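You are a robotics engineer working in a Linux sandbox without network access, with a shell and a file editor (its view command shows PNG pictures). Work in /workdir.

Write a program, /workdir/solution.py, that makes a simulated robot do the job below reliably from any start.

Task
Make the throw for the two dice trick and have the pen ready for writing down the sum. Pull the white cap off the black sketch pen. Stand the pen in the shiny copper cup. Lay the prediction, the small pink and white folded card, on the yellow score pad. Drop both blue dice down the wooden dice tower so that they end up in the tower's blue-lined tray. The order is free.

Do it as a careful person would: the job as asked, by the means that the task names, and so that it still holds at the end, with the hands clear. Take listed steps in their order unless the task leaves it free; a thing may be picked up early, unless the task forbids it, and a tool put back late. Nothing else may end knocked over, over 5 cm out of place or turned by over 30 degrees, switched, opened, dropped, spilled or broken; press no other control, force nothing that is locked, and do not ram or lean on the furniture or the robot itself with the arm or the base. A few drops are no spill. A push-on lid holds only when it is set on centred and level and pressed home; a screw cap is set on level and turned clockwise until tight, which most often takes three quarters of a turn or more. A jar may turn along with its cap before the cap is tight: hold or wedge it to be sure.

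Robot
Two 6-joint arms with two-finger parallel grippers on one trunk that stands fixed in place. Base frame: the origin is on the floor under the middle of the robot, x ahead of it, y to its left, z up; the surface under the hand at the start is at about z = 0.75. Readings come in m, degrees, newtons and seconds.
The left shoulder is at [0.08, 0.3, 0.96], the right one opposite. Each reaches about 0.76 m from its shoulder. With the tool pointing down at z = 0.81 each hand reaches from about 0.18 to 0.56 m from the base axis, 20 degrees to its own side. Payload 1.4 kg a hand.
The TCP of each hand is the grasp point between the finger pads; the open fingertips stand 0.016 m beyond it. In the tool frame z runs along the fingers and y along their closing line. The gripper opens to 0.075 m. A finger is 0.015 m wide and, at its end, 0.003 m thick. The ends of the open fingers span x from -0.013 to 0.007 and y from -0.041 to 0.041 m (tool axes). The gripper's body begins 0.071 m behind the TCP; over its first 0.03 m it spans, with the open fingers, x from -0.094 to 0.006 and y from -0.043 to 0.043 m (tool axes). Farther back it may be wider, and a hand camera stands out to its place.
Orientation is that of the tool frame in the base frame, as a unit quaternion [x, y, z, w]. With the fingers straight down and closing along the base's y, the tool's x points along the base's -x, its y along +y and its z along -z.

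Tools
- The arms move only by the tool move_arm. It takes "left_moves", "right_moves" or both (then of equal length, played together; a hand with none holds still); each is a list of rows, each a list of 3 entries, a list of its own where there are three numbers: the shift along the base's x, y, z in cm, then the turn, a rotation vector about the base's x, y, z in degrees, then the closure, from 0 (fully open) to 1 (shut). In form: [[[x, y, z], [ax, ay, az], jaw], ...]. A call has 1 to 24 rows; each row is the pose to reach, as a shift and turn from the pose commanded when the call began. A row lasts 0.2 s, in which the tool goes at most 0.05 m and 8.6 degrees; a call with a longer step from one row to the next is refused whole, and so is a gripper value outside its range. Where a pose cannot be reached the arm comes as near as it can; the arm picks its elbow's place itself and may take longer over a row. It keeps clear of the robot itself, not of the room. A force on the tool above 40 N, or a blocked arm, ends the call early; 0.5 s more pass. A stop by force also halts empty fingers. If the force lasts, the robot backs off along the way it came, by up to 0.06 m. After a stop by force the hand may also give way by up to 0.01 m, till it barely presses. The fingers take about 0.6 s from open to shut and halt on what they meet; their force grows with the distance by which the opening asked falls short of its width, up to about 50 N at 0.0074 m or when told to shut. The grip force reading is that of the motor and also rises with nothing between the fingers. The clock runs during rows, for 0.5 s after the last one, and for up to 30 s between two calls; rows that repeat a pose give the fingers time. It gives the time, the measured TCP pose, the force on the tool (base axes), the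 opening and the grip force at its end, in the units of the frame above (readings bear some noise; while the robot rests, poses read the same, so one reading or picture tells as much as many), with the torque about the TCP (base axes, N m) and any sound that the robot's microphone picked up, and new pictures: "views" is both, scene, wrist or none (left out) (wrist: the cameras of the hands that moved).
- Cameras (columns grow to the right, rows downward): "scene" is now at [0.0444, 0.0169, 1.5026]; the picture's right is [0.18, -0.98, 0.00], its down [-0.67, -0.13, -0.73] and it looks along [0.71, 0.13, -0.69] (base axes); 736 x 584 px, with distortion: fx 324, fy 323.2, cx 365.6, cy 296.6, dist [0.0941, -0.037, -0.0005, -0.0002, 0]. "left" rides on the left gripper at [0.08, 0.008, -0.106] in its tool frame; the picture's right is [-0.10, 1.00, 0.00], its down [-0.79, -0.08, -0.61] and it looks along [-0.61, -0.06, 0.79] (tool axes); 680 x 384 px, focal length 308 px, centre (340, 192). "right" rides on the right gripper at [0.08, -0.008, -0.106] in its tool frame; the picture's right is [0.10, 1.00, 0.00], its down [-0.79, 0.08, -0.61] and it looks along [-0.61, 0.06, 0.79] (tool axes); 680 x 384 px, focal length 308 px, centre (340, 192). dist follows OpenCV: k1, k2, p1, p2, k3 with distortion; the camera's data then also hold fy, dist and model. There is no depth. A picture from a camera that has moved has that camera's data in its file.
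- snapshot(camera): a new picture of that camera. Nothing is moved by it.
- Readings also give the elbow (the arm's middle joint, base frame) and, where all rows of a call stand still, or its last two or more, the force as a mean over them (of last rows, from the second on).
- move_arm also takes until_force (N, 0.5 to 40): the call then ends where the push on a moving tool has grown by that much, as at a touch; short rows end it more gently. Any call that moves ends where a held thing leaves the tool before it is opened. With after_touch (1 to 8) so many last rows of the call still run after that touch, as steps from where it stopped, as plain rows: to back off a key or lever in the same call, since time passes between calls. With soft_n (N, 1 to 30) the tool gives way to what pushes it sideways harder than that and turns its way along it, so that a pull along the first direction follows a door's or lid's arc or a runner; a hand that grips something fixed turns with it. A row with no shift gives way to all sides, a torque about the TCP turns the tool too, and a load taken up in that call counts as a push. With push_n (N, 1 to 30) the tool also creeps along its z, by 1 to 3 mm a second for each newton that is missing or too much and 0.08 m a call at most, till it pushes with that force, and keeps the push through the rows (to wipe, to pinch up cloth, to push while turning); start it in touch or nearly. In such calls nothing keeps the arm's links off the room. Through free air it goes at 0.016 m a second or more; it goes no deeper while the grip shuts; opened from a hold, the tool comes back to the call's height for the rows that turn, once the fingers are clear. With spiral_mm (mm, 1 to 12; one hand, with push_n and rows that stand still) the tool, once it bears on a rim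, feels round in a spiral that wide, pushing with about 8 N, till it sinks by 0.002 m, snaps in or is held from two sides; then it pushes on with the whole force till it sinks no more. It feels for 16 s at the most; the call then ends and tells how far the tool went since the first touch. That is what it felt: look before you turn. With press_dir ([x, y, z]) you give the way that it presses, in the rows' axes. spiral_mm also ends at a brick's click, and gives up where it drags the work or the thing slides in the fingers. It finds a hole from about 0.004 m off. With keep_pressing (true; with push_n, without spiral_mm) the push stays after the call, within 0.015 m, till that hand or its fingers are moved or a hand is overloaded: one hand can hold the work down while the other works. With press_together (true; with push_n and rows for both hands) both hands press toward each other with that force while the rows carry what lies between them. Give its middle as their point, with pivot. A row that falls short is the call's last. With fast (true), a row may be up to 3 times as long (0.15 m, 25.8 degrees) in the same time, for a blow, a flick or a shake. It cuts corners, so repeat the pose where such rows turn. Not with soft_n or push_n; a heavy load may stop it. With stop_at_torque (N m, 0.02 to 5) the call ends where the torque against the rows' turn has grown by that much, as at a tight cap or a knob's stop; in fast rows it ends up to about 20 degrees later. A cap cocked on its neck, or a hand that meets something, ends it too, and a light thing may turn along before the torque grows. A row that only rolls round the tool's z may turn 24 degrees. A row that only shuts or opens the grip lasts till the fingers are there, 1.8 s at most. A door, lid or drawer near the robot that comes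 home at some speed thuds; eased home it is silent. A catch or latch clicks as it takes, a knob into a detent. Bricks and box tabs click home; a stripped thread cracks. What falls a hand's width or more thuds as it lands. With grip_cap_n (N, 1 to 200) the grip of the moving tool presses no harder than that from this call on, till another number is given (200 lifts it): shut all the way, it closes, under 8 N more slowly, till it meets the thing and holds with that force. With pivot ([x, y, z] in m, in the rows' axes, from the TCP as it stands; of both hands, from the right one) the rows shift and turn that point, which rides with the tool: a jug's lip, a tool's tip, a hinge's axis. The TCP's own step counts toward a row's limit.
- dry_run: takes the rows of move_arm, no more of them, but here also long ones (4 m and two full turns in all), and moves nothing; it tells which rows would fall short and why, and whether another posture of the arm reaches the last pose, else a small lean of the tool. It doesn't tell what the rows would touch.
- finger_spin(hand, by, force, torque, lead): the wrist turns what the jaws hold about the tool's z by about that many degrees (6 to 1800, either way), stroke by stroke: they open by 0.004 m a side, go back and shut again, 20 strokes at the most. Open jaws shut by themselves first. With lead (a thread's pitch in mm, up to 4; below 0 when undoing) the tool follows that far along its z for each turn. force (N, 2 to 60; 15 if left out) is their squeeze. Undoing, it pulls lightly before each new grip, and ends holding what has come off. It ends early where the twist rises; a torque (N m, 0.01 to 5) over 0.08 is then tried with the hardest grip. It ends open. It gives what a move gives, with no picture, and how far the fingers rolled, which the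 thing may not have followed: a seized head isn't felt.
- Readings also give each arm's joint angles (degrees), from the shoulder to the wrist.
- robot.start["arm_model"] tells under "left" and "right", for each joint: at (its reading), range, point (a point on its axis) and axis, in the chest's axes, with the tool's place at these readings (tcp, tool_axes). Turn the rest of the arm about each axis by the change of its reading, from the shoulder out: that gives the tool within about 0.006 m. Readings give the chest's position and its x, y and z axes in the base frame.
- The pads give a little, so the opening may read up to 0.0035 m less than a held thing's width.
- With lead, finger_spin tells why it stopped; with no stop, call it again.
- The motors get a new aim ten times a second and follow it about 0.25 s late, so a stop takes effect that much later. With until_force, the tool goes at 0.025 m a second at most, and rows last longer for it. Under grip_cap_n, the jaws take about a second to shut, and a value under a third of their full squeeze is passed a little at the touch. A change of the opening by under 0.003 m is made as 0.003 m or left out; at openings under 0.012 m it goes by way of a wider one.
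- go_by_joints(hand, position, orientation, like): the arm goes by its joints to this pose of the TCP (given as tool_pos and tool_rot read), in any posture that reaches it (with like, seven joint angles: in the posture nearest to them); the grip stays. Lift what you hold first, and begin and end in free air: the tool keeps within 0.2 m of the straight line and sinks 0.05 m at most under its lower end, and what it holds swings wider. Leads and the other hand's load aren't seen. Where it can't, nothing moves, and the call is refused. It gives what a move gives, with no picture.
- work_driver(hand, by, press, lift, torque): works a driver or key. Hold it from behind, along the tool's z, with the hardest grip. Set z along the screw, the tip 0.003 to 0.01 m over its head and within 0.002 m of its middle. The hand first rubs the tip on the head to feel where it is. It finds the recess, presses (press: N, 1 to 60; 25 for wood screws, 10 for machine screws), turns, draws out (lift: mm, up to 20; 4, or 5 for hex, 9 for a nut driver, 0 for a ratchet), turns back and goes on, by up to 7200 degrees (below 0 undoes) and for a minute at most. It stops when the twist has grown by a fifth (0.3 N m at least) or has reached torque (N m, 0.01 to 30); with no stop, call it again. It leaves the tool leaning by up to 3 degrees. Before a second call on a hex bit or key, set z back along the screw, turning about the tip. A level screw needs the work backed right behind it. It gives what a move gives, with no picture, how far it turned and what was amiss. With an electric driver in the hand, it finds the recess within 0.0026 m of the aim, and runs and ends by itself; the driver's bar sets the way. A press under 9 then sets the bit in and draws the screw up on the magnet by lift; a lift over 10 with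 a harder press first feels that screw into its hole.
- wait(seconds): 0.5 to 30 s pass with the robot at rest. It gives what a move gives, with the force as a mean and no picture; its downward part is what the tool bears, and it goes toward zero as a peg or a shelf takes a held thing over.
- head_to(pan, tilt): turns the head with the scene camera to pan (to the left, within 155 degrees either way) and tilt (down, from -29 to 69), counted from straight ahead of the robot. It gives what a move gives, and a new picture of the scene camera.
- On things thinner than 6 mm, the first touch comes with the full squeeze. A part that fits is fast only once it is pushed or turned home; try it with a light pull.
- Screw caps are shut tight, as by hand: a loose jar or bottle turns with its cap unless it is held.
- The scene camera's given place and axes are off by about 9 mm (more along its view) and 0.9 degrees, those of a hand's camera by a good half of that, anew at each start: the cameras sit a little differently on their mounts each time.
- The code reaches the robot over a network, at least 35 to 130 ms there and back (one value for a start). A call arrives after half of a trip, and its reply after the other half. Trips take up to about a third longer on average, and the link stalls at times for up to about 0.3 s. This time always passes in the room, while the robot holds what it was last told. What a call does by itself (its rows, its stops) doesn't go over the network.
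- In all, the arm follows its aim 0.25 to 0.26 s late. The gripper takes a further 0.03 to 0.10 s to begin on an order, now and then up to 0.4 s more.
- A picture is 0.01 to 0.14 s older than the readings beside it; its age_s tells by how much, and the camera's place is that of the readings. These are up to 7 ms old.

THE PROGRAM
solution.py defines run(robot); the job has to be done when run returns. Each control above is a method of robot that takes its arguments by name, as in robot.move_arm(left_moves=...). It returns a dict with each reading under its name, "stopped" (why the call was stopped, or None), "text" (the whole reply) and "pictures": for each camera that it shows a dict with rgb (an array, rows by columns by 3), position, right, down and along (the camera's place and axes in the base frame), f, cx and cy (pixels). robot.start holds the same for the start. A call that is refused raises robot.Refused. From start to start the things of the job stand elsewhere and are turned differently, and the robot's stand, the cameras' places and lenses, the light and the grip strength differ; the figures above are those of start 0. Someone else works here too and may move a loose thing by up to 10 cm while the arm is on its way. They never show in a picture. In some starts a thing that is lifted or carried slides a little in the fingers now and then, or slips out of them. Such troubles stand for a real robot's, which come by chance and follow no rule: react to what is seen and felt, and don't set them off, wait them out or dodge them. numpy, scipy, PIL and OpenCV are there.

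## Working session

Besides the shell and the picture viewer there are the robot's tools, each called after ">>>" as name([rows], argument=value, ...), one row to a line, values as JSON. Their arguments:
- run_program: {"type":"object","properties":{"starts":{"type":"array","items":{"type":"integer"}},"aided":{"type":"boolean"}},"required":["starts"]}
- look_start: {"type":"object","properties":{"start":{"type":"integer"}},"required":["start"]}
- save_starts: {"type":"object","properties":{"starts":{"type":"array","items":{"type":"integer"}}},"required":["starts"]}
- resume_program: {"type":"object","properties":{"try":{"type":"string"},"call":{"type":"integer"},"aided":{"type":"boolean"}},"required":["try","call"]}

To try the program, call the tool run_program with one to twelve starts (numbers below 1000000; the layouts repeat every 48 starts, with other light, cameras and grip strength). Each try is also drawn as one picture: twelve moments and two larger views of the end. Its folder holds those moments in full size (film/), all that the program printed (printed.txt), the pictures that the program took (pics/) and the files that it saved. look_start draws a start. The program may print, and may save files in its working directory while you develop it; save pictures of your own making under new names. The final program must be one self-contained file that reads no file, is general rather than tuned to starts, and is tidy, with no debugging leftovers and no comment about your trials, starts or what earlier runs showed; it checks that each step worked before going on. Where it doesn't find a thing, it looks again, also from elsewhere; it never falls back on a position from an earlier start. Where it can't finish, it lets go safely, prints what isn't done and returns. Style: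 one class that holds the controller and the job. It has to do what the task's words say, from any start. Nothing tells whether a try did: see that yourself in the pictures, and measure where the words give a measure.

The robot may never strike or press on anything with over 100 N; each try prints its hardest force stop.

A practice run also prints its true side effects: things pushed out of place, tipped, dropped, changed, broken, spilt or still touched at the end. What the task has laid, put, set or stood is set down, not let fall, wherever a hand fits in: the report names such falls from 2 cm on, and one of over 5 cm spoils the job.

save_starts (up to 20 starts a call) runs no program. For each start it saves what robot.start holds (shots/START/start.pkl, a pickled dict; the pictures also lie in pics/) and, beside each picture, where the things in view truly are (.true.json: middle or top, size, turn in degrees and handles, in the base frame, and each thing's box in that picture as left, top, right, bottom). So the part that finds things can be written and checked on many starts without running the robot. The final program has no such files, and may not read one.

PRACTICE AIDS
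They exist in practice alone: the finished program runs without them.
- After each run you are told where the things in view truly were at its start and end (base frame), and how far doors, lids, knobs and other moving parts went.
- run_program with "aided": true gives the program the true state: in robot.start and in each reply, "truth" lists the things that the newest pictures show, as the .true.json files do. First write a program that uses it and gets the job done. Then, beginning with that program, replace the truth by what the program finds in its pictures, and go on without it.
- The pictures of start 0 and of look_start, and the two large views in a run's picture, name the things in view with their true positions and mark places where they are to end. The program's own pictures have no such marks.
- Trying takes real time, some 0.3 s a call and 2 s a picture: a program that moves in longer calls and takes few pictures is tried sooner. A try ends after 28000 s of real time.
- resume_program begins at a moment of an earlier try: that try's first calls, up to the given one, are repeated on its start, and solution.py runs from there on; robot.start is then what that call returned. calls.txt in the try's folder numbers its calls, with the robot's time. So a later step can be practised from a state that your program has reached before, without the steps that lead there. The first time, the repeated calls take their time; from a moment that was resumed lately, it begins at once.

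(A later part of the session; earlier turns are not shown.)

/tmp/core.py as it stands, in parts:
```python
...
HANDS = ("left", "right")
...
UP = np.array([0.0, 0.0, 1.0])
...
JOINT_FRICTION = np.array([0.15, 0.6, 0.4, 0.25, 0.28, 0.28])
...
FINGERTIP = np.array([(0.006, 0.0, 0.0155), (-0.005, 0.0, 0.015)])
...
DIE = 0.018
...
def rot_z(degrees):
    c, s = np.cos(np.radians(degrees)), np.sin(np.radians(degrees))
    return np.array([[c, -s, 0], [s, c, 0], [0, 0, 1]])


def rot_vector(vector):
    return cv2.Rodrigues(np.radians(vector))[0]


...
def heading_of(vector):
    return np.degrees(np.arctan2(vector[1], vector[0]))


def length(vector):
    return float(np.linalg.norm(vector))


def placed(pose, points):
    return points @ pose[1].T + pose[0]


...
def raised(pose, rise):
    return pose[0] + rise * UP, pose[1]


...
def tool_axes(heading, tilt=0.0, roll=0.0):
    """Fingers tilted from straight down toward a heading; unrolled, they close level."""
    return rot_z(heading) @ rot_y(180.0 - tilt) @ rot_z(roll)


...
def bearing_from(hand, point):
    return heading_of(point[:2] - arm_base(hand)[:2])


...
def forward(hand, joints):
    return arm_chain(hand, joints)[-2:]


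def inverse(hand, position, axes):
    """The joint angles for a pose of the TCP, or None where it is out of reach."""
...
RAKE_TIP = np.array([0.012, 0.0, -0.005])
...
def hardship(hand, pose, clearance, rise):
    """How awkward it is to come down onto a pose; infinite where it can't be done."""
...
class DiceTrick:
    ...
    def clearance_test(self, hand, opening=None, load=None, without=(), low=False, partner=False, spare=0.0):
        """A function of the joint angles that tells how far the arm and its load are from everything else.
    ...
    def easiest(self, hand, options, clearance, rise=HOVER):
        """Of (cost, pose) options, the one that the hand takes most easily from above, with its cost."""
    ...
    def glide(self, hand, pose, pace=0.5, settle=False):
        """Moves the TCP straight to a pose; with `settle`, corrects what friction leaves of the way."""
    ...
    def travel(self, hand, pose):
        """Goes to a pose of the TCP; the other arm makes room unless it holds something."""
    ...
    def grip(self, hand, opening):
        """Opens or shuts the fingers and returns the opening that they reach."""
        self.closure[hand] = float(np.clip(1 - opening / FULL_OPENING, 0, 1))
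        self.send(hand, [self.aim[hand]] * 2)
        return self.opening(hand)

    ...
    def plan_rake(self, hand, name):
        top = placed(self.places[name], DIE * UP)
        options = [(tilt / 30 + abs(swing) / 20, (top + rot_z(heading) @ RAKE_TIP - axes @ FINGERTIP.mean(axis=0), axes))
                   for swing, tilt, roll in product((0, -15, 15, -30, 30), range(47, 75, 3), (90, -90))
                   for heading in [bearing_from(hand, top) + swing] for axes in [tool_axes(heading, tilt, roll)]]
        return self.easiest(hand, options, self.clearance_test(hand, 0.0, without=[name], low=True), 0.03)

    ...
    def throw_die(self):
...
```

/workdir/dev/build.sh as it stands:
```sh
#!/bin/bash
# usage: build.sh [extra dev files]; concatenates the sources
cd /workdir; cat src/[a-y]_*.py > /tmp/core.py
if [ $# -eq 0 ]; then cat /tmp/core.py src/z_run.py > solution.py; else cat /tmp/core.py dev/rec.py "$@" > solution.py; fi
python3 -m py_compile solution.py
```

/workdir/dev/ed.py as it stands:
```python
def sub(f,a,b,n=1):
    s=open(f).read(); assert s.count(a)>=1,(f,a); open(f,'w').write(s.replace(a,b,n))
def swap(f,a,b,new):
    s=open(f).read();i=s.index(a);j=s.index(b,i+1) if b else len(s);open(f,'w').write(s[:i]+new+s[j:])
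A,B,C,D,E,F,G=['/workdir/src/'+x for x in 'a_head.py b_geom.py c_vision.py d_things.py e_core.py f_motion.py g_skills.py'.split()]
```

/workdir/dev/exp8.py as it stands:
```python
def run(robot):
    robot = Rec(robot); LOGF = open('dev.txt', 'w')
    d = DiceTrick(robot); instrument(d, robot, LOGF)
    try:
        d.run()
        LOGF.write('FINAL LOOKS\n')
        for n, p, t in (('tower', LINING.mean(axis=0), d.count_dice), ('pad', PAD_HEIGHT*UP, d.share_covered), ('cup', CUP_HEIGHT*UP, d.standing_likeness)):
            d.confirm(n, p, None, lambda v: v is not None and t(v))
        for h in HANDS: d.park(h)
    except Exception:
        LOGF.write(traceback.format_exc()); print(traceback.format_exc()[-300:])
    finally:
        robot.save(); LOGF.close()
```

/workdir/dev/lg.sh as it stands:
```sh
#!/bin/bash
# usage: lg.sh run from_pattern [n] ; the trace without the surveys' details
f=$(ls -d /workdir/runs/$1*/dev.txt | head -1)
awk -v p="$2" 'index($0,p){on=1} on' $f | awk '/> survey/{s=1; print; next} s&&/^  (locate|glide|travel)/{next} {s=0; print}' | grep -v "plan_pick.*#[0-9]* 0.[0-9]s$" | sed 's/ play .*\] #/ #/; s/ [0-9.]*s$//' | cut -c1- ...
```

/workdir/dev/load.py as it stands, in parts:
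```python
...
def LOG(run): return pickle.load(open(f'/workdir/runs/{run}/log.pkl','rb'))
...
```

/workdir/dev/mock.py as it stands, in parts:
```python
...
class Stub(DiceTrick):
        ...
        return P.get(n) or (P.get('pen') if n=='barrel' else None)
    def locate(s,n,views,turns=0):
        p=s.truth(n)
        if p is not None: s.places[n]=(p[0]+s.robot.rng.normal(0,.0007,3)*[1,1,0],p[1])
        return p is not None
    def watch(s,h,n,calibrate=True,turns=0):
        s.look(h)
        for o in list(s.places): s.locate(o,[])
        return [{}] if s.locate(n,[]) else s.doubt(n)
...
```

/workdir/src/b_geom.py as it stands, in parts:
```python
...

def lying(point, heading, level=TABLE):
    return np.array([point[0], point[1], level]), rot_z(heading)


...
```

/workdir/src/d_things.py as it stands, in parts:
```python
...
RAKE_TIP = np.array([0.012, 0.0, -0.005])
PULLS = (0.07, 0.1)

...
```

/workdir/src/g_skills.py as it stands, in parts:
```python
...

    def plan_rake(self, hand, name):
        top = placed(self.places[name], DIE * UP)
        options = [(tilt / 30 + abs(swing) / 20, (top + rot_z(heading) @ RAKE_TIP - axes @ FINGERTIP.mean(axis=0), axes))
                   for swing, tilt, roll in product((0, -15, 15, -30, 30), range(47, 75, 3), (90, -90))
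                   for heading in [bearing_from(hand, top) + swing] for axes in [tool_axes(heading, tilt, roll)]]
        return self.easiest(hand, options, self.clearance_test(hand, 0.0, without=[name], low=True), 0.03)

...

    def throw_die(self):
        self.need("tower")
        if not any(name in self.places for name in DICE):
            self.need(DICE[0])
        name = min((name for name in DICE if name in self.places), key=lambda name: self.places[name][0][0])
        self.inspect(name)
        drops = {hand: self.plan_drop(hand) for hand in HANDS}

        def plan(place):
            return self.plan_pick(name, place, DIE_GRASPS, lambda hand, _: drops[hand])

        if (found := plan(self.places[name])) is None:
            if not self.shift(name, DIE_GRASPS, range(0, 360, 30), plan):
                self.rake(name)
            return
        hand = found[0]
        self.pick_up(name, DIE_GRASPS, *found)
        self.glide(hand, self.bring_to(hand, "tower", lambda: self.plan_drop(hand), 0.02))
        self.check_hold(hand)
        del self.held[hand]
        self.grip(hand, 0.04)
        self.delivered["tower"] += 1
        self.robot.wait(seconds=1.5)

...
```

```bash
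cd /workdir; cat > /tmp/e.py <<'EOF'
exec(open('/workdir/dev/ed.py').read())
swap(G,"    def plan_rake(self","    def throw_die(self",'''    def plan_rake(self, hand, name, stroke):
        top = placed(self.places[name], DIE * UP)
        clearance = self.clearance_test(hand, 0.0, without=[name], low=True)
        options = []
        for swing, tilt, roll in product((0, -15, 15, -30, 30), range(47, 75, 3), (90, -90)):
            heading = bearing_from(hand, top) + swing
            axes = tool_axes(heading, tilt, roll)
            pose = top + rot_z(heading) @ RAKE_TIP - axes @ FINGERTIP.mean(axis=0), axes
            options.append((tilt / 30 + abs(swing) / 20 + hardship(hand, drawn_back(pose, stroke), clearance, 0.04), pose))
        return self.easiest(hand, options, clearance, 0.03)

    def rake(self, name):
        """Draws a die that is out of reach nearer, with the shut fingers on its top."""
        top = placed(self.places[name], DIE * UP)
        _, pose, hand, stroke = min(((cost - 50 * stroke, pose, hand, stroke) for hand, stroke in product(HANDS, STROKES)
                                     for cost, pose in [self.plan_rake(hand, name, stroke)]), key=first)
        if pose is None:
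            raise RuntimeError(f"no hand reaches the {name}")
        self.grip(hand, 0.0)
        self.travel(hand, raised(pose, 0.03))
        self.watch(hand, name)
        moved = placed(self.places[name], DIE * UP) - top
        if length(moved) > 0.015:
            raise RuntimeError(f"the {name} has been moved")
        start = pose[0] + moved, pose[1]
        end = drawn_back(start, stroke)
        self.glide(hand, raised(start, 0.018), settle=True)
        for station in (start, end, raised(end, 0.04)):
            self.glide(hand, station, 0.25)

''')
sub(D,"PULLS = (0.07, 0.1)","STROKES = (0.07, 0.04)\nPULLS = (0.07, 0.1)")
sub(A,'''def lying(point''','''def drawn_back(pose, stroke):
    """A pose of the TCP shifted level, against the way that the fingers point."""
    return pose[0] - stroke * rot_z(heading_of(pose[1][:, 2]))[:, 0], pose[1]


def lying(point''') if 'def lying(point' in open(A).read() else sub(B,'''def lying(point''','''def drawn_back(pose, stroke):
    """A pose of the TCP shifted level, against the way that the fingers point."""
    return pose[0] - stroke * rot_z(heading_of(pose[1][:, 2]))[:, 0], pose[1]


def lying(point''')
EOF
python3 /tmp/e.py; dev/build.sh dev/exp8.py; export OMP_NUM_THREADS=1; (python3 dev/mock.py 12 13 m & python3 dev/mock.py 36 37 s; wait); python3 dev/mock.py 22 23 sv | grep -v "locate\|plan_pick" | awk '/> stand_pen/{on=1} on' | head -40 | cut -c1-150
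```

```text
36 FAIL 307s  {'the right arm was stopped: left the tool': 1, 'no hand reaches the second die': 7} fall a die 0.22 moved a die [ 0.67 -0.16]
12 FAIL 377s {'tower#2': 1} {'the first die has been moved': 1, 'no hand reaches the first die': 6, 'the right arm finds no free way': 1, "the left hand can't get to the pad": 1} moved b die [ 0.73 -0.16] moved pad [0.6  0.02]
 > stand_pen  #90
  > find_pen  #90
   > need cup pen #90
   > inspect pen #90
    travel left [366, 60, 885]h-37t0 ->  err [-0.1, 0.1, 0.0] F 0 #90 0.1s
  > pick_up pen [[0.25,[19, 0, 14]h0t35],[0,[18, 0, 14]h0t40],[0.4,[17, 0, 13]h0t48]] right [18, 0, 14]h0t40 #92
   grip right 0.036 -> 0.036  #92 0.0s
   travel right [398, -2, 814]h-265t40 ->  err [2.6, 0.3, 8.1] F 0 #95 0.2s
   glide right [399, -1, 804]h-265t40 ->  err [2.6, 0.3, 8.1] F 0 #97 0.0s
   glide right [399, -1, 779]h-265t40 ->  err [2.5, 0.2, 8.1] F 0 #100 0.0s
   > close_on right pen [399, -1, 764]h-265t40 #102
    glide right [399, -1, 764]h-265t40 0.25 ->  err [2.5, 0.2, 8.1] F 0 #102 0.0s
    grip right 0 -> 0  #103 0.0s
    grip right 0.036 -> 0.036  #104 0.0s
    glide right [399, -1, 814]h-265t40 ->  err [2.7, 0.4, 8.0] F 0 #105 0.0s
TROUBLE the right hand missed the pen #105
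 > clear_up  #106
 > survey  #107
 count_dice {} -> 2  #108 0.0s
 share_covered {} -> 1  #108 0.0s
 > stand_pen  #109
  > find_pen  #109
   > need cup pen #109
   > inspect pen #109
    travel left [365, 61, 885]h-37t0 ->  err [-0.1, 0.1, 0.0] F 0 #109 0.1s
  > pick_up pen [[0.25,[19, 0, 14]h0t35],[0,[18, 0, 14]h0t40],[0.4,[17, 0, 13]h0t48]] right [18, 0, 14]h0t40 #111
   grip right 0.036 -> 0.036  #111 0.0s
   travel right [399, -3, 814]h-265t40 ->  err [2.6, 0.3, 8.1] F 0 #114 0.2s
   glide right [400, -2, 804]h-265t40 ->  err [2.6, 0.3, 8.1] F 0 #116 0.0s
   glide right [400, -2, 779]h-265t40 ->  err [2.5, 0.2, 8.1] F 0 #119 0.0s
   > close_on right pen [400, -2, 764]h-265t40 #121
    glide right [400, -2, 764]h-265t40 0.25 ->  err [2.5, 0.2, 8.1] F 0 #121 0.0s
    grip right 0 -> 0  #122 0.0s
    grip right 0.036 -> 0.036  #123 0.0s
    glide right [400, -2, 814]h-265t40 ->  err [2.7, 0.4, 8.0] F 0 #124 0.0s
TROUBLE the right hand missed the pen #124
 > clear_up  #125
 > survey  #126
 count_dice {} -> 2  #127 0.0s
 share_covered {} -> 1  #127 0.0s
```

```bash
cd /workdir; cat dev/load.py | head -40; ls runs | tail -30; cat > /tmp/res.py <<'EOF'
exec(open('/workdir/dev/v.py').read().split("if __name__")[0])
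import glob
R=[]
for run in sorted(glob.glob('/workdir/runs/018*')):
    L=LOG(os.path.basename(run))
    rj=lambda r,h:np.delete(np.array(r[h+'_joint angles'],float),2)
    cmd={h:forward(h,rj(L[0][2],h)) for h in HANDS};last={h:rj(L[0][2],h) for h in HANDS}
    for i,(n,k,r) in enumerate(L):
        if n!='move_arm' or 'refused' in r: continue
        h='left' if 'left_moves' in k else 'right';rows=k[h+'_moves'];p0,a0=cmd[h]
        A=[inverse(h,p0+np.array(s)/100,rot_vector(np.array(t,float))@a0) for s,t,j in rows]
        s,t,j=rows[-1];cmd[h]=(p0+np.array(s)/100,rot_vector(np.array(t,float))@a0)
        q=rj(r,h)
        if r['stopped']: print(run,i,r['stopped']);cmd[h]=forward(h,q)
        if len(rows)>=8 and r[h+'_tool_pos'][2]>0.8:
            way=np.sign(A[-1]-A[-6]);big=np.abs(A[-1]-A[-6])>2
            R.append(np.where(big,(A[-1]-q)*way,np.nan).tolist()+np.where(big,A[-1]-q-way*JOINT_FRICTION,np.nan).tolist())
R=np.array(R);print(len(R));np.set_printoptions(precision=2,suppress=True,linewidth=200)
for p in (1,5,25,50,75,95,99): print(p,np.nanpercentile(R,p,axis=0))
EOF
python3 /tmp/res.py
```

```text
import sys;sys.path.insert(0,'/workdir/dev')
from util import *
import glob as _g
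exec(''.join(open(f).read() for f in sorted(_g.glob('/workdir/src/[a-y]_*.py'))))
def LOG(run): return pickle.load(open(f'/workdir/runs/{run}/log.pkl','rb'))
RUNS=['013_start0','012_start2','012_start3','013_start5','013_start7','013_start9','013_start11','013_start13']
def DATA(run):
    L=LOG(run);V=pickle.load(open(f'/workdir/runs/{run}/views.pkl','rb'));s=int(run.split('start')[1])
    pic=[r for n,k,r in L if n=='head_to'][0]['pictures']['scene']
    head=make_view(pic,2);head.update(V['head']);head['rgb']=undist(pic,2.0);out=[]
    for v in V['views']:
        r=L[v['call']][2];p=r['pictures'][v['hand']];w=make_view(p);w.update(at=v['at'],axes=v['axes'],rgb=p['rgb'],tag=v['tag'],hand=v['hand'])
        paint(w['valid'],{**w,'at':v['mount'][0],'axes':v['mount'][1]},finger_solids(r[v['hand']+'_width']),0,4);out.append(w)
    return s,head,out
def undist(picture,zoom):
    lens=np.array([[picture["f"],0,picture["cx"]],[0,picture.get("fy",picture["f"]),picture["cy"]],[0,0,1]]);rgb=picture['rgb']
    maps=cv2.initUndistortRectifyMap(lens,np.array(picture.get("dist",[0.0]*5),float),None,np.diag([zoom,zoom,1.0])@lens,(int(rgb.shape[1]*zoom),int(rgb.shape[0]*zoom)),cv2.CV_32FC1)
    return cv2.remap(rgb,*maps,cv2.INTER_LINEAR)
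def bgr(v): return np.ascontiguousarray(v['rgb'][...,::-1])
def wire(im,v,pts,col=(0,255,0),k=1):
    u=project(v,pts)*k
    for i in range(8):
        for b in(1,2,4):
            if not i&b: cv2.line(im,tuple(u[i].round().astype(int).tolist()),tuple(u[i|b].round().astype(int).tolist()),col,1)
def crop(im,c,w,h=None):
    h=h or w;c=np.round(c).astype(int);im=cv2.copyMakeBorder(im,h,h,w,w,cv2.BORDER_CONSTANT);x=int(np.clip(c[0]+w-w//2,0,im.shape[1]-w));y=int(np.clip(c[1]+h-h//2,0,im.shape[0]-h));return im[y:y+h,x:x+w].copy()
004_start0
005_start0
005_start1
005_start18
005_start8
009_start1
010_start1
011_start1
012_start2
012_start3
013_start0
013_start11
013_start12
013_start13
013_start4
013_start5
013_start7
013_start9
014_start3
015_start3
016_start1
016_start4
017_start0
017_start13
017_start18
017_start52
018_start0
018_start13
018_start18
018_start52
276
1 [-0.12 -0.03 -0.87 -0.85  0.03 -0.05 -0.37 -0.58 -1.29 -0.78 -0.36 -0.45]
5 [-0.01  0.21 -0.36 -0.3   0.16 -0.   -0.3  -0.41 -0.7  -0.54 -0.27 -0.32]
25 [ 0.12  0.45  0.12  0.06  0.27  0.2  -0.13 -0.13 -0.3  -0.26 -0.12 -0.13]
50 [ 0.21  0.59  0.32  0.26  0.36  0.3  -0.02  0.04 -0.09 -0.01 -0.01 -0.01]
75 [0.3  0.83 0.55 0.47 0.47 0.4  0.08 0.21 0.13 0.14 0.1  0.08]
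95 [0.44 1.1  0.91 0.81 0.67 0.56 0.2  0.5  0.57 0.58 0.34 0.26]
99 [0.49 1.39 2.02 1.01 0.73 0.73 0.27 0.71 1.27 1.03 0.45 0.32]
```

```bash
cd /workdir; cat > /tmp/e.py <<'EOF'
exec(open('/workdir/dev/ed.py').read())
sub(G,"product((0, -15, 15, -30, 30), range(47, 75, 3), (90, -90))","product(range(-50, 51, 10), range(47, 75, 3), (90, -90))")
sub(D,"STROKES = (0.07, 0.04)","STROKES = (0.07, 0.04, 0.025)")
EOF
python3 /tmp/e.py; sed -i 's/def locate(s,n,views,turns=0):/def without_others(s,n,v): return []\n    def locate(s,n,views,turns=0):/' dev/mock.py; dev/build.sh dev/exp8.py; export OMP_NUM_THREADS=1; (python3 dev/mock.py 12 13 m & python3 dev/mock.py 36 37 s; wait); rm -f runs/00[45]*/log.pkl; df -h /workdir | tail -1
```

```text
36 FAIL 306s  {'the right arm was stopped: left the tool': 1, 'no hand reaches the second die': 7} fall a die 0.22 moved a die [ 0.67 -0.16]
12 FAIL 349s {'tower#2': 1} {'the first die has been moved': 1, 'no hand reaches the first die': 7, 'the card has been moved': 1} moved b die [ 0.73 -0.16] moved card [0.47 0.34]
/dev/vda        252G  3.4G   78G   5% /
```

>>> run_program(starts=[2,7,16,3,11,12,53,57], aided=true)

```text
start 2: the program ran to its end; ended at 418 s after 182 calls; force stops 0; side effects: none; picture: runs/019_start2/film.png
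truly, at the start (base frame, m): black sketch pen middle [0.395, 0.044, 0.755], turned -85.0 degrees; copper cup top [0.347, 0.203, 0.754], turned 158.0 degrees; folded card middle [0.425, 0.267, 0.75], turned -114.0 degrees; score pad middle [0.587, 0.186, 0.754], turned 137.0 degrees; blue die middle [0.475, -0.095, 0.759], turned 178.0 degrees; dice tower middle [0.617, -0.331, 0.865], turned 26.0 degrees; blue die middle [0.597, -0.015, 0.759], turned 23.0 degrees; folded card leaf middle [0.419, 0.27, 0.764], turned to 0.3 degrees (shut -50.0, open 120.0); conjuring cup middle [0.347, 0.203, 0.79], turned 158.0 degrees; pen cap middle [0.39, 0.101, 0.755], turned -85.0 degrees; dice drawer middle [0.479, 0.5, 0.643], slid to 0.0 (shut 0.0, open 0.3); white die middle [0.585, 0.595, 0.758], turned -40.0 degrees; dice tray middle [0.395, 0.685, 0.769], turned -88.0 degrees; white die middle [0.615, 0.65, 0.758], turned -110.0 degrees
truly, at the end (base frame, m): black sketch pen middle [0.347, 0.204, 0.818], turned -139.0 degrees; copper cup top [0.347, 0.203, 0.754], turned 158.0 degrees; score pad middle [0.587, 0.186, 0.754], turned 137.0 degrees; dice tower middle [0.617, -0.331, 0.865], turned 26.0 degrees; blue die middle [0.676, -0.42, 0.765], turned -117.0 degrees; dice tray middle [0.395, 0.685, 0.769], turned -88.0 degrees; conjuring cup middle [0.347, 0.203, 0.79], turned 158.0 degrees; white die middle [0.55, 0.65, 0.758], turned -78.0 degrees; dice drawer middle [0.479, 0.5, 0.643], slid to 0.0 (shut 0.0, open 0.3)
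truly, parts that move: folded card leaf turns from -50 (shut) to 120 (open) degrees: 0.3 at the start, -2.7 to 1.3 on the way, 1.3 at the end; dice drawer slides from 0 (shut) to 300 (open) mm: 0 at the start, 0 to 0 on the way, 0 at the end; card box tongue turns from 0 (shut) to 95 (open) degrees: -7 at the start, -7 to -7 on the way, -7 at the end; card box flap turns from 0 (shut) to 90 (open) degrees: 37 at the start, 37 to 37 on the way, 37 at the end; paper drawer slides from 0 (shut) to 300 (open) mm: 0 at the start, 0 to 0 on the way, 0 at the end
Done: both dice down the tower, into its tray
Done: the card on the pad
Done: the cap off the pen and the pen in the cup

start 7: the program ran to its end; ended at 655 s after 284 calls; force stops 0; side effects: none; picture: runs/019_start7/film.png
truly, at the start (base frame, m): black sketch pen middle [0.395, 0.144, 0.755], turned -85.0 degrees; folded card middle [0.513, 0.369, 0.75], turned 49.0 degrees; score pad middle [0.617, 0.191, 0.754], turned -147.0 degrees; blue die middle [0.381, 0.002, 0.759], turned 88.0 degrees; dice tower middle [0.61, -0.076, 0.865], turned -69.0 degrees; blue die middle [0.649, 0.075, 0.759], turned 141.0 degrees; conjuring cup middle [0.326, 0.344, 0.79], turned 88.0 degrees; pen cap middle [0.39, 0.201, 0.755], turned -85.0 degrees; folded card leaf middle [0.518, 0.364, 0.764], turned to 0.3 degrees (shut -50.0, open 120.0); paper drawer middle [0.479, -0.5, 0.643], slid to 0.0 (shut 0.0, open 0.3)
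truly, at the end (base frame, m): black sketch pen middle [0.324, 0.344, 0.818], turned -103.0 degrees; copper cup top [0.326, 0.344, 0.754], turned 88.0 degrees; score pad middle [0.617, 0.191, 0.754], turned -147.0 degrees; blue die middle [0.535, -0.123, 0.765], turned -73.0 degrees; dice tower middle [0.61, -0.076, 0.865], turned -69.0 degrees; blue die middle [0.635, -0.102, 0.765], turned -129.0 degrees; conjuring cup middle [0.326, 0.344, 0.79], turned 88.0 degrees; dice tray middle [0.395, 0.785, 0.769], turned -88.0 degrees
truly, parts that move: folded card leaf turns from -50 (shut) to 120 (open) degrees: 0.3 at the start, -2.3 to 10.8 on the way, 0.9 at the end; paper drawer slides from 0 (shut) to 300 (open) mm: 0 at the start, 0 to 0 on the way, 0 at the end; card box tongue turns from 0 (shut) to 95 (open) degrees: -7 at the start, -7 to -7 on the way, -7 at the end; card box flap turns from 0 (shut) to 90 (open) degrees: 37 at the start, 37 to 37 on the way, 37 at the end; card box right tab turns from 90 (shut) to 95 (open) degrees: 80 at the start, 80 to 80 on the way, 80 at the end; dice cage turns from 0 (shut) to 180 (open) degrees: 0 at the start, 0 to 0 on the way, 0 at the end; dice drawer slides from 0 (shut) to 300 (open) mm: 0 at the start, 0 to 0 on the way, 0 at the end; number nine tile turns from 0 (shut) to 118 (open) degrees: -0 at the start, -0 to -0 on the way, -0 at the end
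Setback: the card is not where it was seen
Setback: no hand can take the card
Setback: the card is nowhere to be seen
Setback: the card is nowhere to be seen
Done: both dice down the tower, into its tray
NOT done: the card on the pad
Done: the cap off the pen and the pen in the cup

start 16: the program ran to its end; ended at 453 s after 203 calls; force stops 0; side effects: none; picture: runs/019_start16/film.png
truly, at the start (base frame, m): black sketch pen middle [0.395, 0.144, 0.755], turned -85.0 degrees; copper cup top [0.537, 0.302, 0.754], turned -3.0 degrees; folded card middle [0.526, 0.384, 0.75], turned 64.0 degrees; score pad middle [0.674, 0.137, 0.754], turned -178.0 degrees; blue die middle [0.528, 0.068, 0.759], turned -163.0 degrees; dice tower middle [0.562, -0.244, 0.865], turned -178.0 degrees; blue die middle [0.684, -0.015, 0.759], turned 100.0 degrees; pen cap middle [0.39, 0.201, 0.755], turned -85.0 degrees; conjuring cup middle [0.537, 0.302, 0.79], turned -3.0 degrees; folded card leaf middle [0.532, 0.381, 0.764], turned to 0.3 degrees (shut -50.0, open 120.0); paper drawer middle [0.479, -0.5, 0.643], slid to 0.0 (shut 0.0, open 0.3)
truly, at the end (base frame, m): black sketch pen middle [0.536, 0.306, 0.818], turned 117.0 degrees; copper cup top [0.537, 0.302, 0.754], turned -3.0 degrees; folded card middle [0.677, 0.166, 0.758], turned -3.0 degrees; score pad middle [0.674, 0.137, 0.754], turned -178.0 degrees; blue die middle [0.536, -0.146, 0.765], turned 114.0 degrees; dice tower middle [0.562, -0.244, 0.865], turned -178.0 degrees; blue die middle [0.57, -0.151, 0.765], turned 141.0 degrees; dice tray middle [0.395, 0.785, 0.769], turned -88.0 degrees; dice drawer middle [0.479, 0.6, 0.643], slid to 0.0 (shut 0.0, open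 0.3)
truly, parts that move: folded card leaf turns from -50 (shut) to 120 (open) degrees: 0.3 at the start, 0.3 to 4.2 on the way, 0.7 at the end; paper drawer slides from 0 (shut) to 300 (open) mm: 0 at the start, 0 to 0 on the way, 0 at the end; dice drawer slides from 0 (shut) to 300 (open) mm: 0 at the start, 0 to 0 on the way, 0 at the end; card box tongue turns from 0 (shut) to 95 (open) degrees: -7 at the start, -7 to -7 on the way, -7 at the end; card box flap turns from 0 (shut) to 90 (open) degrees: 37 at the start, 37 to 37 on the way, 37 at the end; card box right tab turns from 90 (shut) to 95 (open) degrees: 80 at the start, 80 to 80 on the way, 80 at the end
Done: both dice down the tower, into its tray
Done: the card on the pad
Done: the cap off the pen and the pen in the cup

start 3: the program ran to its end; ended at 439 s after 198 calls; force stops 0; side effects: none; picture: runs/019_start3/film.png
truly, at the start (base frame, m): black sketch pen middle [0.395, 0.094, 0.755], turned -85.0 degrees; copper cup top [0.444, 0.274, 0.754], turned -100.0 degrees; folded card middle [0.53, 0.216, 0.75], turned -170.0 degrees; score pad middle [0.664, 0.194, 0.754], turned 114.0 degrees; blue die middle [0.427, -0.042, 0.759], turned -93.0 degrees; dice tower middle [0.546, -0.247, 0.865], turned -133.0 degrees; blue die middle [0.56, 0.069, 0.759], turned -114.0 degrees; conjuring cup middle [0.444, 0.274, 0.79], turned -100.0 degrees; folded card leaf middle [0.529, 0.223, 0.764], turned to 0.3 degrees (shut -50.0, open 120.0); pen cap middle [0.39, 0.151, 0.755], turned -85.0 degrees; paper drawer middle [0.479, -0.55, 0.643], slid to 0.0 (shut 0.0, open 0.3); dice drawer middle [0.479, 0.55, 0.643], slid to 0.0 (shut 0.0, open 0.3); white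 die middle [0.585, 0.645, 0.758], turned -40.0 degrees
truly, at the end (base frame, m): black sketch pen middle [0.445, 0.282, 0.818], turned 98.0 degrees; copper cup top [0.444, 0.274, 0.754], turned -100.0 degrees; folded card middle [0.666, 0.193, 0.758], turned 145.0 degrees; score pad middle [0.664, 0.194, 0.754], turned 114.0 degrees; blue die middle [0.442, -0.188, 0.765], turned 127.0 degrees; dice tower middle [0.546, -0.247, 0.865], turned -133.0 degrees; blue die middle [0.46, -0.21, 0.765], turned -74.0 degrees; dice tray middle [0.395, 0.735, 0.769], turned -88.0 degrees; conjuring cup middle [0.444, 0.274, 0.79], turned -100.0 degrees
truly, parts that move: folded card leaf turns from -50 (shut) to 120 (open) degrees: 0.3 at the start, -17.3 to 2.8 on the way, 1.1 at the end; paper drawer slides from 0 (shut) to 300 (open) mm: 0 at the start, 0 to 0 on the way, 0 at the end; dice drawer slides from 0 (shut) to 300 (open) mm: 0 at the start, 0 to 0 on the way, 0 at the end; card box tongue turns from 0 (shut) to 95 (open) degrees: -7 at the start, -7 to -7 on the way, -7 at the end; card box flap turns from 0 (shut) to 90 (open) degrees: 37 at the start, 37 to 37 on the way, 37 at the end; card box right tab turns from 90 (shut) to 95 (open) degrees: 80 at the start, 80 to 80 on the way, 80 at the end
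Done: both dice down the tower, into its tray
Done: the card on the pad
Done: the cap off the pen and the pen in the cup

start 11: the program ran to its end; ended at 377 s after 174 calls; force stops 0; side effects: none; picture: runs/019_start11/film.png
truly, at the start (base frame, m): black sketch pen middle [0.345, 0.044, 0.755], turned -85.0 degrees; copper cup top [0.41, 0.1, 0.754], turned 176.0 degrees; folded card middle [0.423, 0.283, 0.75], turned -63.0 degrees; score pad middle [0.651, 0.063, 0.754], turned -142.0 degrees; blue die middle [0.364, -0.079, 0.759], turned 113.0 degrees; dice tower middle [0.543, -0.385, 0.865], turned 133.0 degrees; blue die middle [0.585, -0.125, 0.759], turned -180.0 degrees; folded card leaf middle [0.416, 0.28, 0.764], turned to 0.3 degrees (shut -50.0, open 120.0); conjuring cup middle [0.41, 0.1, 0.79], turned 176.0 degrees; pen cap middle [0.34, 0.101, 0.755], turned -85.0 degrees; dice drawer middle [0.429, 0.5, 0.643], slid to 0.0 (shut 0.0, open 0.3); white die middle [0.535, 0.595, 0.758], turned -40.0 degrees; white die middle [0.5, 0.65, 0.758], turned -78.0 degrees; dice tray middle [0.345, 0.685, 0.769], turned -88.0 degrees; white die middle [0.565, 0.65, 0.758], turned -110.0 degrees; card box tongue middle [0.794, -0.286, 0.769], turned to -7.0 degrees (shut 0.0, open 95.0)
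truly, at the end (base frame, m): black sketch pen middle [0.411, 0.106, 0.818], turned 82.0 degrees; folded card middle [0.652, 0.084, 0.758], turned -36.0 degrees; score pad middle [0.651, 0.063, 0.754], turned -142.0 degrees; blue die middle [0.597, -0.303, 0.765], turned -142.0 degrees; dice tower middle [0.543, -0.385, 0.865], turned 133.0 degrees; blue die middle [0.621, -0.333, 0.765], turned -36.0 degrees; dice tray middle [0.345, 0.685, 0.769], turned -88.0 degrees; white die middle [0.5, 0.65, 0.758], turned -78.0 degrees; dice drawer middle [0.429, 0.5, 0.643], slid to 0.0 (shut 0.0, open 0.3); paper drawer middle [0.429, -0.6, 0.643], slid to 0.0 (shut 0.0, open 0.3); white die middle [0.535, 0.595, 0.758], turned -40.0 degrees
truly, parts that move: folded card leaf turns from -50 (shut) to 120 (open) degrees: 0.3 at the start, 0.3 to 4.9 on the way, 0.8 at the end; dice drawer slides from 0 (shut) to 300 (open) mm: 0 at the start, 0 to 0 on the way, 0 at the end; card box tongue turns from 0 (shut) to 95 (open) degrees: -7 at the start, -7 to -7 on the way, -7 at the end; card box flap turns from 0 (shut) to 90 (open) degrees: 37 at the start, 37 to 37 on the way, 37 at the end; paper drawer slides from 0 (shut) to 300 (open) mm: 0 at the start, 0 to 0 on the way, 0 at the end; dice cage turns from 0 (shut) to 180 (open) degrees: 0 at the start, 0 to 0 on the way, 0 at the end; card box right tab turns from 90 (shut) to 95 (open) degrees: 80 at the start, 80 to 80 on the way, 80 at the end; number nine tile turns from 0 (shut) to 118 (open) degrees: -0 at the start, -0 to -0 on the way, -0 at the end
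Done: both dice down the tower, into its tray
Done: the card on the pad
Done: the cap off the pen and the pen in the cup

start 12: the program ran to its end; ended at 941 s after 389 calls; force stops 0; side effects: none; picture: runs/019_start12/film.png
truly, at the start (base frame, m): black sketch pen middle [0.345, 0.094, 0.755], turned -85.0 degrees; folded card middle [0.378, 0.356, 0.75], turned 126.0 degrees; score pad middle [0.549, 0.103, 0.754], turned -80.0 degrees; blue die middle [0.458, -0.128, 0.759], turned -160.0 degrees; dice tower middle [0.467, -0.302, 0.865], turned -60.0 degrees; blue die middle [0.642, -0.134, 0.759], turned -80.0 degrees; folded card leaf middle [0.384, 0.361, 0.764], turned to 0.3 degrees (shut -50.0, open 120.0); conjuring cup middle [0.309, 0.246, 0.79], turned 50.0 degrees; pen cap middle [0.34, 0.151, 0.755], turned -85.0 degrees; dice drawer middle [0.429, 0.55, 0.643], slid to 0.0 (shut 0.0, open 0.3); paper drawer middle [0.429, -0.55, 0.643], slid to 0.0 (shut 0.0, open 0.3); white die middle [0.535, 0.645, 0.758], turned -40.0 degrees
truly, at the end (base frame, m): black sketch pen middle [0.391, 0.094, 0.755], turned -11.0 degrees; folded card middle [0.527, 0.098, 0.758], turned 85.0 degrees; score pad middle [0.549, 0.103, 0.754], turned -80.0 degrees; blue die middle [0.457, -0.106, 0.759], turned -177.0 degrees; dice tower middle [0.467, -0.302, 0.865], turned -60.0 degrees; blue die middle [0.642, -0.134, 0.759], turned -80.0 degrees; dice tray middle [0.345, 0.735, 0.769], turned -88.0 degrees; conjuring cup middle [0.309, 0.246, 0.79], turned 50.0 degrees; paper drawer middle [0.429, -0.55, 0.643], slid to 0.0 (shut 0.0, open 0.3); dice drawer middle [0.429, 0.55, 0.643], slid to 0.0 (shut 0.0, open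 0.3); white die middle [0.5, 0.7, 0.758], turned -78.0 degrees
truly, parts that move: folded card leaf turns from -50 (shut) to 120 (open) degrees: 0.3 at the start, 0.3 to 4.3 on the way, 0.6 at the end; dice drawer slides from 0 (shut) to 300 (open) mm: 0 at the start, 0 to 0 on the way, 0 at the end; paper drawer slides from 0 (shut) to 300 (open) mm: 0 at the start, 0 to 0 on the way, 0 at the end; card box tongue turns from 0 (shut) to 95 (open) degrees: -7 at the start, -7 to -7 on the way, -7 at the end; card box flap turns from 0 (shut) to 90 (open) degrees: 37 at the start, 37 to 37 on the way, 37 at the end; card box right tab turns from 90 (shut) to 95 (open) degrees: 80 at the start, 80 to 80 on the way, 80 at the end
Setback: the first die has been moved
Setback: the right hand missed the first die
Setback: the right hand missed the first die
Setback: the right hand missed the first die
Setback: the first die has been moved
Setback: the right hand missed the first die
Setback: the right hand missed the first die
Setback: the right hand missed the first die
Setback: the right hand missed the pen
Setback: the right hand missed the pen
Setback: the right hand missed the pen
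Setback: the right hand missed the pen
Setback: the right hand missed the pen
Setback: the right hand missed the pen
Setback: the right hand missed the pen
Setback: the right hand missed the pen
NOT done: both dice down the tower, into its tray
Done: the card on the pad
NOT done: the cap off the pen and the pen in the cup

start 53: the program ran to its end; ended at 403 s after 189 calls; force stops 0; side effects: none; picture: runs/019_start53/film.png
truly, at the start (base frame, m): black sketch pen middle [0.395, 0.044, 0.755], turned -85.0 degrees; folded card middle [0.49, 0.09, 0.75], turned -155.0 degrees; score pad middle [0.635, 0.203, 0.754], turned 90.0 degrees; blue die middle [0.458, -0.056, 0.759], turned 126.0 degrees; dice tower middle [0.601, -0.247, 0.865], turned -107.0 degrees; blue die middle [0.653, -0.044, 0.759], turned -161.0 degrees; conjuring cup middle [0.389, 0.186, 0.79], turned 121.0 degrees; pen cap middle [0.39, 0.101, 0.755], turned -85.0 degrees; folded card leaf middle [0.487, 0.096, 0.764], turned to 0.3 degrees (shut -50.0, open 120.0); dice drawer middle [0.479, 0.5, 0.643], slid to 0.0 (shut 0.0, open 0.3); white die middle [0.585, 0.595, 0.758], turned -40.0 degrees; paper drawer middle [0.479, -0.6, 0.643], slid to 0.0 (shut 0.0, open 0.3); dice tray middle [0.395, 0.685, 0.769], turned -88.0 degrees; white die middle [0.615, 0.65, 0.758], turned -110.0 degrees
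truly, at the end (base frame, m): black sketch pen middle [0.384, 0.184, 0.818], turned -125.0 degrees; copper cup top [0.389, 0.186, 0.754], turned 121.0 degrees; folded card middle [0.642, 0.197, 0.758], turned 127.0 degrees; score pad middle [0.635, 0.203, 0.754], turned 90.0 degrees; blue die middle [0.612, -0.258, 0.765], turned 162.0 degrees; dice tower middle [0.601, -0.247, 0.865], turned -107.0 degrees; blue die middle [0.521, -0.223, 0.765], turned -17.0 degrees; dice tray middle [0.395, 0.685, 0.769], turned -88.0 degrees; white die middle [0.55, 0.65, 0.758], turned -78.0 degrees; dice drawer middle [0.479, 0.5, 0.643], slid to 0.0 (shut 0.0, open 0.3); white die middle [0.585, 0.595, 0.758], turned -40.0 degrees
truly, parts that move: folded card leaf turns from -50 (shut) to 120 (open) degrees: 0.3 at the start, 0.3 to 5.4 on the way, 0.6 at the end; dice drawer slides from 0 (shut) to 300 (open) mm: 0 at the start, 0 to 0 on the way, 0 at the end; paper drawer slides from 0 (shut) to 300 (open) mm: 0 at the start, 0 to 0 on the way, 0 at the end; card box tongue turns from 0 (shut) to 95 (open) degrees: -7 at the start, -7 to -7 on the way, -7 at the end; card box flap turns from 0 (shut) to 90 (open) degrees: 37 at the start, 37 to 37 on the way, 37 at the end; number nine tile turns from 0 (shut) to 118 (open) degrees: -0 at the start, -0 to -0 on the way, -0 at the end
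Setback: the first die has been moved
Done: both dice down the tower, into its tray
Done: the card on the pad
Done: the cap off the pen and the pen in the cup

start 57: the program ran to its end; ended at 401 s after 184 calls; force stops 0; side effects: none; picture: runs/019_start57/film.png
truly, at the start (base frame, m): black sketch pen middle [0.345, 0.144, 0.755], turned -85.0 degrees; folded card middle [0.457, 0.293, 0.75], turned -50.0 degrees; score pad middle [0.654, 0.107, 0.754], turned 137.0 degrees; blue die middle [0.459, 0.159, 0.759], turned 101.0 degrees; dice tower middle [0.503, -0.29, 0.865], turned -136.0 degrees; blue die middle [0.502, 0.05, 0.759], turned -105.0 degrees; folded card leaf middle [0.452, 0.289, 0.764], turned to 0.3 degrees (shut -50.0, open 120.0); conjuring cup middle [0.301, 0.359, 0.79], turned 77.0 degrees; pen cap middle [0.34, 0.201, 0.755], turned -85.0 degrees; paper drawer middle [0.429, -0.5, 0.643], slid to 0.0 (shut 0.0, open 0.3)
truly, at the end (base frame, m): black sketch pen middle [0.298, 0.358, 0.818], turned -103.0 degrees; copper cup top [0.301, 0.359, 0.754], turned 77.0 degrees; folded card middle [0.667, 0.132, 0.758], turned -3.0 degrees; score pad middle [0.654, 0.107, 0.754], turned 137.0 degrees; blue die middle [0.462, -0.216, 0.765], turned -55.0 degrees; dice tower middle [0.503, -0.29, 0.865], turned -136.0 degrees; blue die middle [0.471, -0.285, 0.765], turned -69.0 degrees; conjuring cup middle [0.301, 0.359, 0.79], turned 77.0 degrees; dice tray middle [0.345, 0.785, 0.769], turned -88.0 degrees; dice drawer middle [0.429, 0.6, 0.643], slid to 0.0 (shut 0.0, open 0.3); coin middle [0.46, -0.75, 0.751], turned -90.0 degrees; paper drawer middle [0.429, -0.5, 0.643], slid to 0.0 (shut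 0.0, open 0.3); white die middle [0.5, 0.75, 0.758], turned -78.0 degrees; coin middle [0.485, -0.722, 0.751], turned -10.0 degrees; white die middle [0.535, 0.695, 0.758], turned -40.0 degrees
truly, parts that move: folded card leaf turns from -50 (shut) to 120 (open) degrees: 0.3 at the start, 0.3 to 3.8 on the way, 0.7 at the end; paper drawer slides from 0 (shut) to 300 (open) mm: 0 at the start, 0 to 0 on the way, 0 at the end; dice drawer slides from 0 (shut) to 300 (open) mm: 0 at the start, 0 to 0 on the way, 0 at the end; card box right tab turns from 90 (shut) to 95 (open) degrees: 80 at the start, 80 to 80 on the way, 80 at the end; card box tongue turns from 0 (shut) to 95 (open) degrees: -7 at the start, -7 to -7 on the way, -7 at the end; card box flap turns from 0 (shut) to 90 (open) degrees: 37 at the start, 37 to 37 on the way, 37 at the end; dice cage turns from 0 (shut) to 180 (open) degrees: 0 at the start, 0 to 0 on the way, 0 at the end
Done: both dice down the tower, into its tray
Done: the card on the pad
Done: the cap off the pen and the pen in the cup
```

```bash
cd /workdir; for s in 2 7 16 3 11 53 57; do echo "== $s"; awk '/FINAL LOOKS/{f=1} /count_dice|share_covered|standing_likeness/{printf "%s%s=%s ", (f?"F:":""), substr($1,1,5), $4}' runs/019_start$s/dev.txt; echo; done; dev/lg.sh 019_start12 "" 60
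```

```text
== 2
count=1 count=2 count=1 count=2 share=0.2057 count=1 count=2 share=0.2008 stand=0.71413285 F:count=2 F:share=0.1786 F:stand=0.6564144 
== 7
count=2 count=2 count=2 count=2 share=0 share=0.02592 count=2 share=0.001637 share=0.02494 count=2 share=0.0008107 share=0.02606 count=2 share=0.0004093 share=0.06406 count=2 share=0.0004097 share=0.0625 stand=0.65534747 F:count=2 F:share=0.02488 F:stand=0.6831309 
== 16
count=2 count=2 count=2 share=0.2189 count=2 share=0.2245 stand=0.2718989 stand=0.6970283 F:count=2 F:share=0.1735 F:stand=0.72936803 
== 3
count=2 count=2 count=2 share=0.1904 count=2 share=0.1945 stand=0.49721482 F:count=2 F:share=0.261 F:stand=0.56477106 
== 11
count=2 count=2 share=0.1452 count=2 share=0.1407 stand=0.7322908 F:count=2 F:share=0.2312 F:stand=0.72373945 
== 53
count=2 count=2 share=0.1783 count=2 share=0.1763 stand=0.7244141 F:count=2 F:share=0.168 F:stand=0.6070713 
== 57
count=2 count=2 share=0.2246 count=2 share=0.2249 stand=0.7117364 F:count=2 F:share=0.2048 F:stand=0.63972455 
 hand_view left -> view0 #3
 hand_view right -> view0 #3
 > survey  #4
 travel left [399, 31, 869]h-38t15 ->  err [-1.5, -1.1, 0.3] F [-2.1, 2.4, 0.0] #5
 hand_view left True -> view6 #6
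 travel left [455, 173, 931]h-17t30 ->  err [-0.3, 0.3, -1.6] F [2.3, -2.0, 0.5] #7
 hand_view left True -> view8 #8
 travel right [391, 21, 870]h-12t15 ->  err [-1.1, -2.3, -0.7] F [-1.9, -2.6, 1.3] #11
 hand_view right True -> view12 #12
 travel right [510, -93, 884]h-8t30 ->  err [-0.3, 0.1, -2.9] F [3.7, 3.0, 0.2] #13
 hand_view right True -> view14 #14
 > survey  #15
 > throw_die  #18
  > need tower #18
  > inspect first die #18
   travel right [439, -141, 867]h23t0 ->  err [-2.1, -0.5, -1.6] F [-3.5, -2.0, 0.5] #19
   hand_view right True -> view20 #20
   locate first die [view20,view21]  -> True [459, -136, 750]h22 q=0.85 #21
  > pick_up first die [100] right [0, 2, 19]h-90t15 #22
   grip right 0.05 -> 0.0499  #22
   travel right [459, -134, 819]h-68t15 ->  err [-3.5, -0.1, -2.7] F [-1.8, -0.7, 1.6] #24
   hand_view right True -> view25 #25
   locate second die [view25,view26] -> True [665, -134, 750]h-5 q=0.82 #26
   locate first die [view25,view26] [0] -> False [459, -136, 750]h22 q=0.30 #26
   glide right [459, -134, 809]h-68t15 ->  err [-1.2, 0.5, -0.4] F [-2.0, -0.9, 0.8] #27
   glide right [459, -134, 784]h-68t15 ->  err [-0.4, 0.2, 0.1] F [-1.1, 0.7, 1.5] #28
   hand_view right False -> view29 #29
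   locate first die [view29,view30] [0] -> True [475, -125, 750]h20 q=0.55 #30
TROUBLE the first die has been moved #30
 > clear_up  #31
  glide right [458, -134, 824]h-68t15 ->  err [-0.1, -0.5, -2.4] F [-0.8, -0.2, -2.5] #32
 > survey  #33
 > throw_die  #36
  > need tower #36
  > inspect first die #36
   travel right [441, -142, 867]h22t0 ->  err [0.3, -0.0, 0.5] F [-0.1, -0.4, 0.5] #36
   hand_view right True -> view37 #37
   locate first die [view37,view38]  -> True [460, -136, 750]h23 q=0.86 #38
  > pick_up first die [100] right [-2, 0, 19]h0t15 #39
   grip right 0.05 -> 0.0499  #39
   travel right [459, -136, 819]h23t15 ->  err [-0.6, -0.4, -0.8] F [3.9, 1.8, 0.4] #40
   hand_view right True -> view41 #41
   locate first die [view41,view42] [0] -> True [458, -138, 750]h22 q=0.85 #42
   glide right [457, -139, 809]h22t15 ->  err [-0.8, 0.2, -0.5] F [0.2, 0.3, 2.2] #43
   glide right [457, -139, 784]h22t15 ->  err [-1.1, 0.7, 0.4] F [-1.1, -1.0, 1.4] #44
   hand_view right False -> view45 #45
   locate first die [view45,view46] [0] -> True [458, -137, 750]h15 q=0.85 #46
   > close_on right first die [457, -139, 769]h22t15 #47
    glide right [457, -139, 769]h22t15 0.25 ->  err [-1.3, -0.2, -0.8] F [-1.0, 0.1, 1.8] #47
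    grip right 0 -> 0  #48
    grip right 0.05 -> 0.0499  #49
    glide right [457, -139, 819]h22t15 ->  err [-0.8, -0.9, -2.9] F [0.7, 0.4, -2.5] #50
TROUBLE the right hand missed the first die #50
 > clear_up  #51
  glide right [456, -139, 856]h22t14 ->  err [-0.6, -0.2, -1.8] F [1.1, -0.7, -2.2] #52
 > survey  #53
 > throw_die  #56
  > need tower #56
  > inspect first die #56
   travel right [439, -144, 868]h22t0 ->  err [0.7, -1.8, 1.0] F [-3.7, -1.7, 0.8] #57
```

View /workdir/runs/019_start12/film.png

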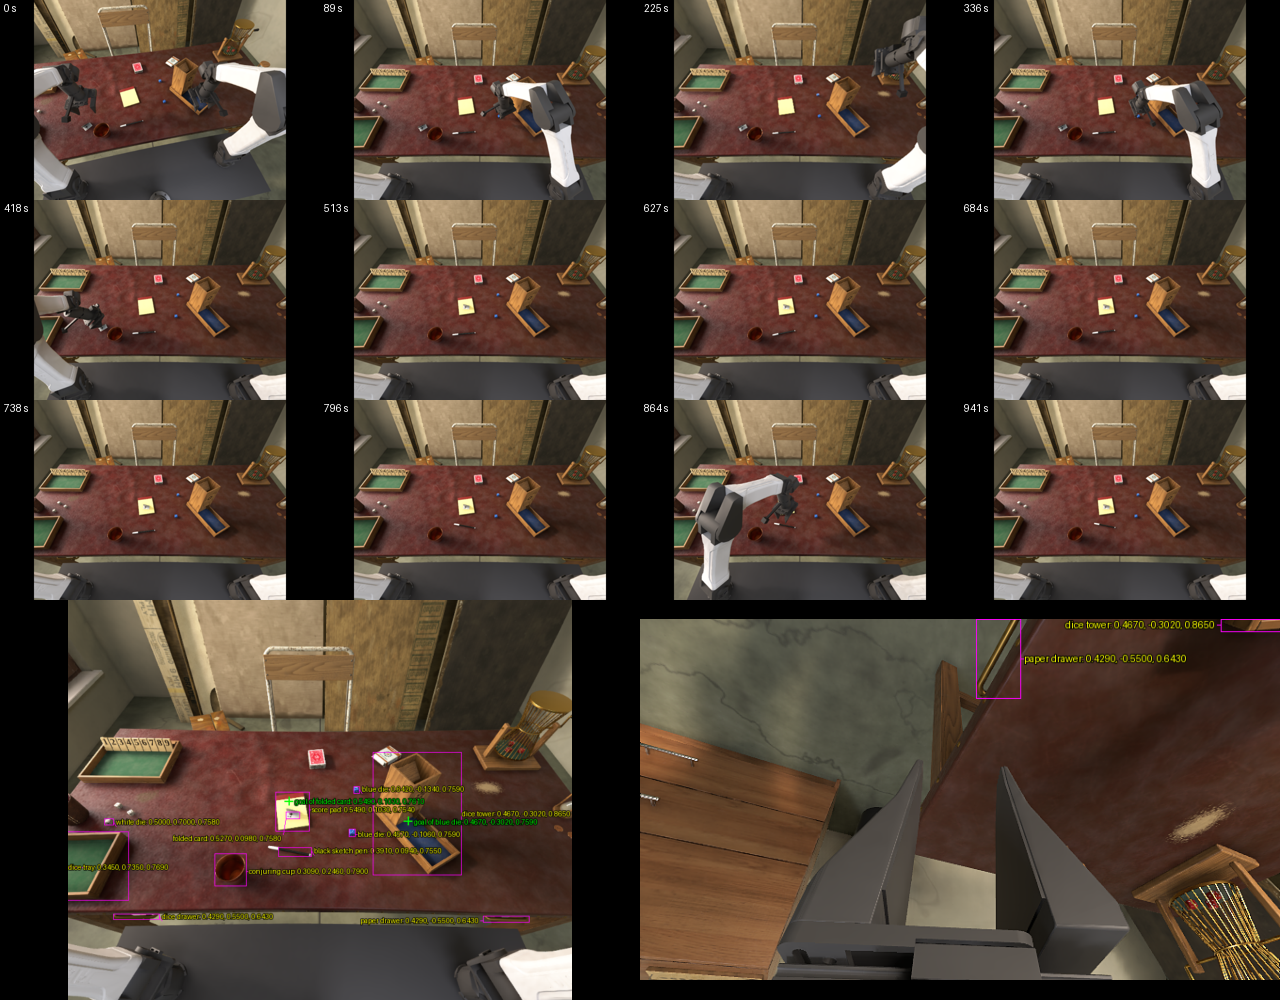

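```bash
cd /workdir; python3 dev/v.py 019_start12 12 14 25 41 45 46; grep "hand_view right" runs/019_start12/dev.txt | head -8
```

```text
 hand_view right -> view0 play [0.0, -0.0, 0.0, -0.0, -0.0, -0.0] #3 0.3s
 hand_view right True -> view12 play [-0.1, 0.0, 0.0, -0.0, 0.2, -0.0] #12 0.4s
 hand_view right True -> view14 play [0.1, -0.0, -0.0, -0.1, -0.0, -0.1] #14 0.4s
   hand_view right True -> view20 play [0.5, 0.0, 0.0, -0.0, -0.4, 0.1] #20 0.5s
   hand_view right True -> view25 play [0.0, 0.0, 0.0, 0.0, 0.0, 0.0] #25 0.5s
   hand_view right False -> view29 play [0.0, 0.0, 0.0, 0.0, 0.0, 0.0] #29 0.0s
   hand_view right True -> view37 play [0.1, 0.0, 0.0, 0.0, -0.4, 0.1] #37 0.4s
   hand_view right True -> view41 play [0.3, 0.0, -0.3, -0.5, -0.3, -0.0] #41 0.5s
```

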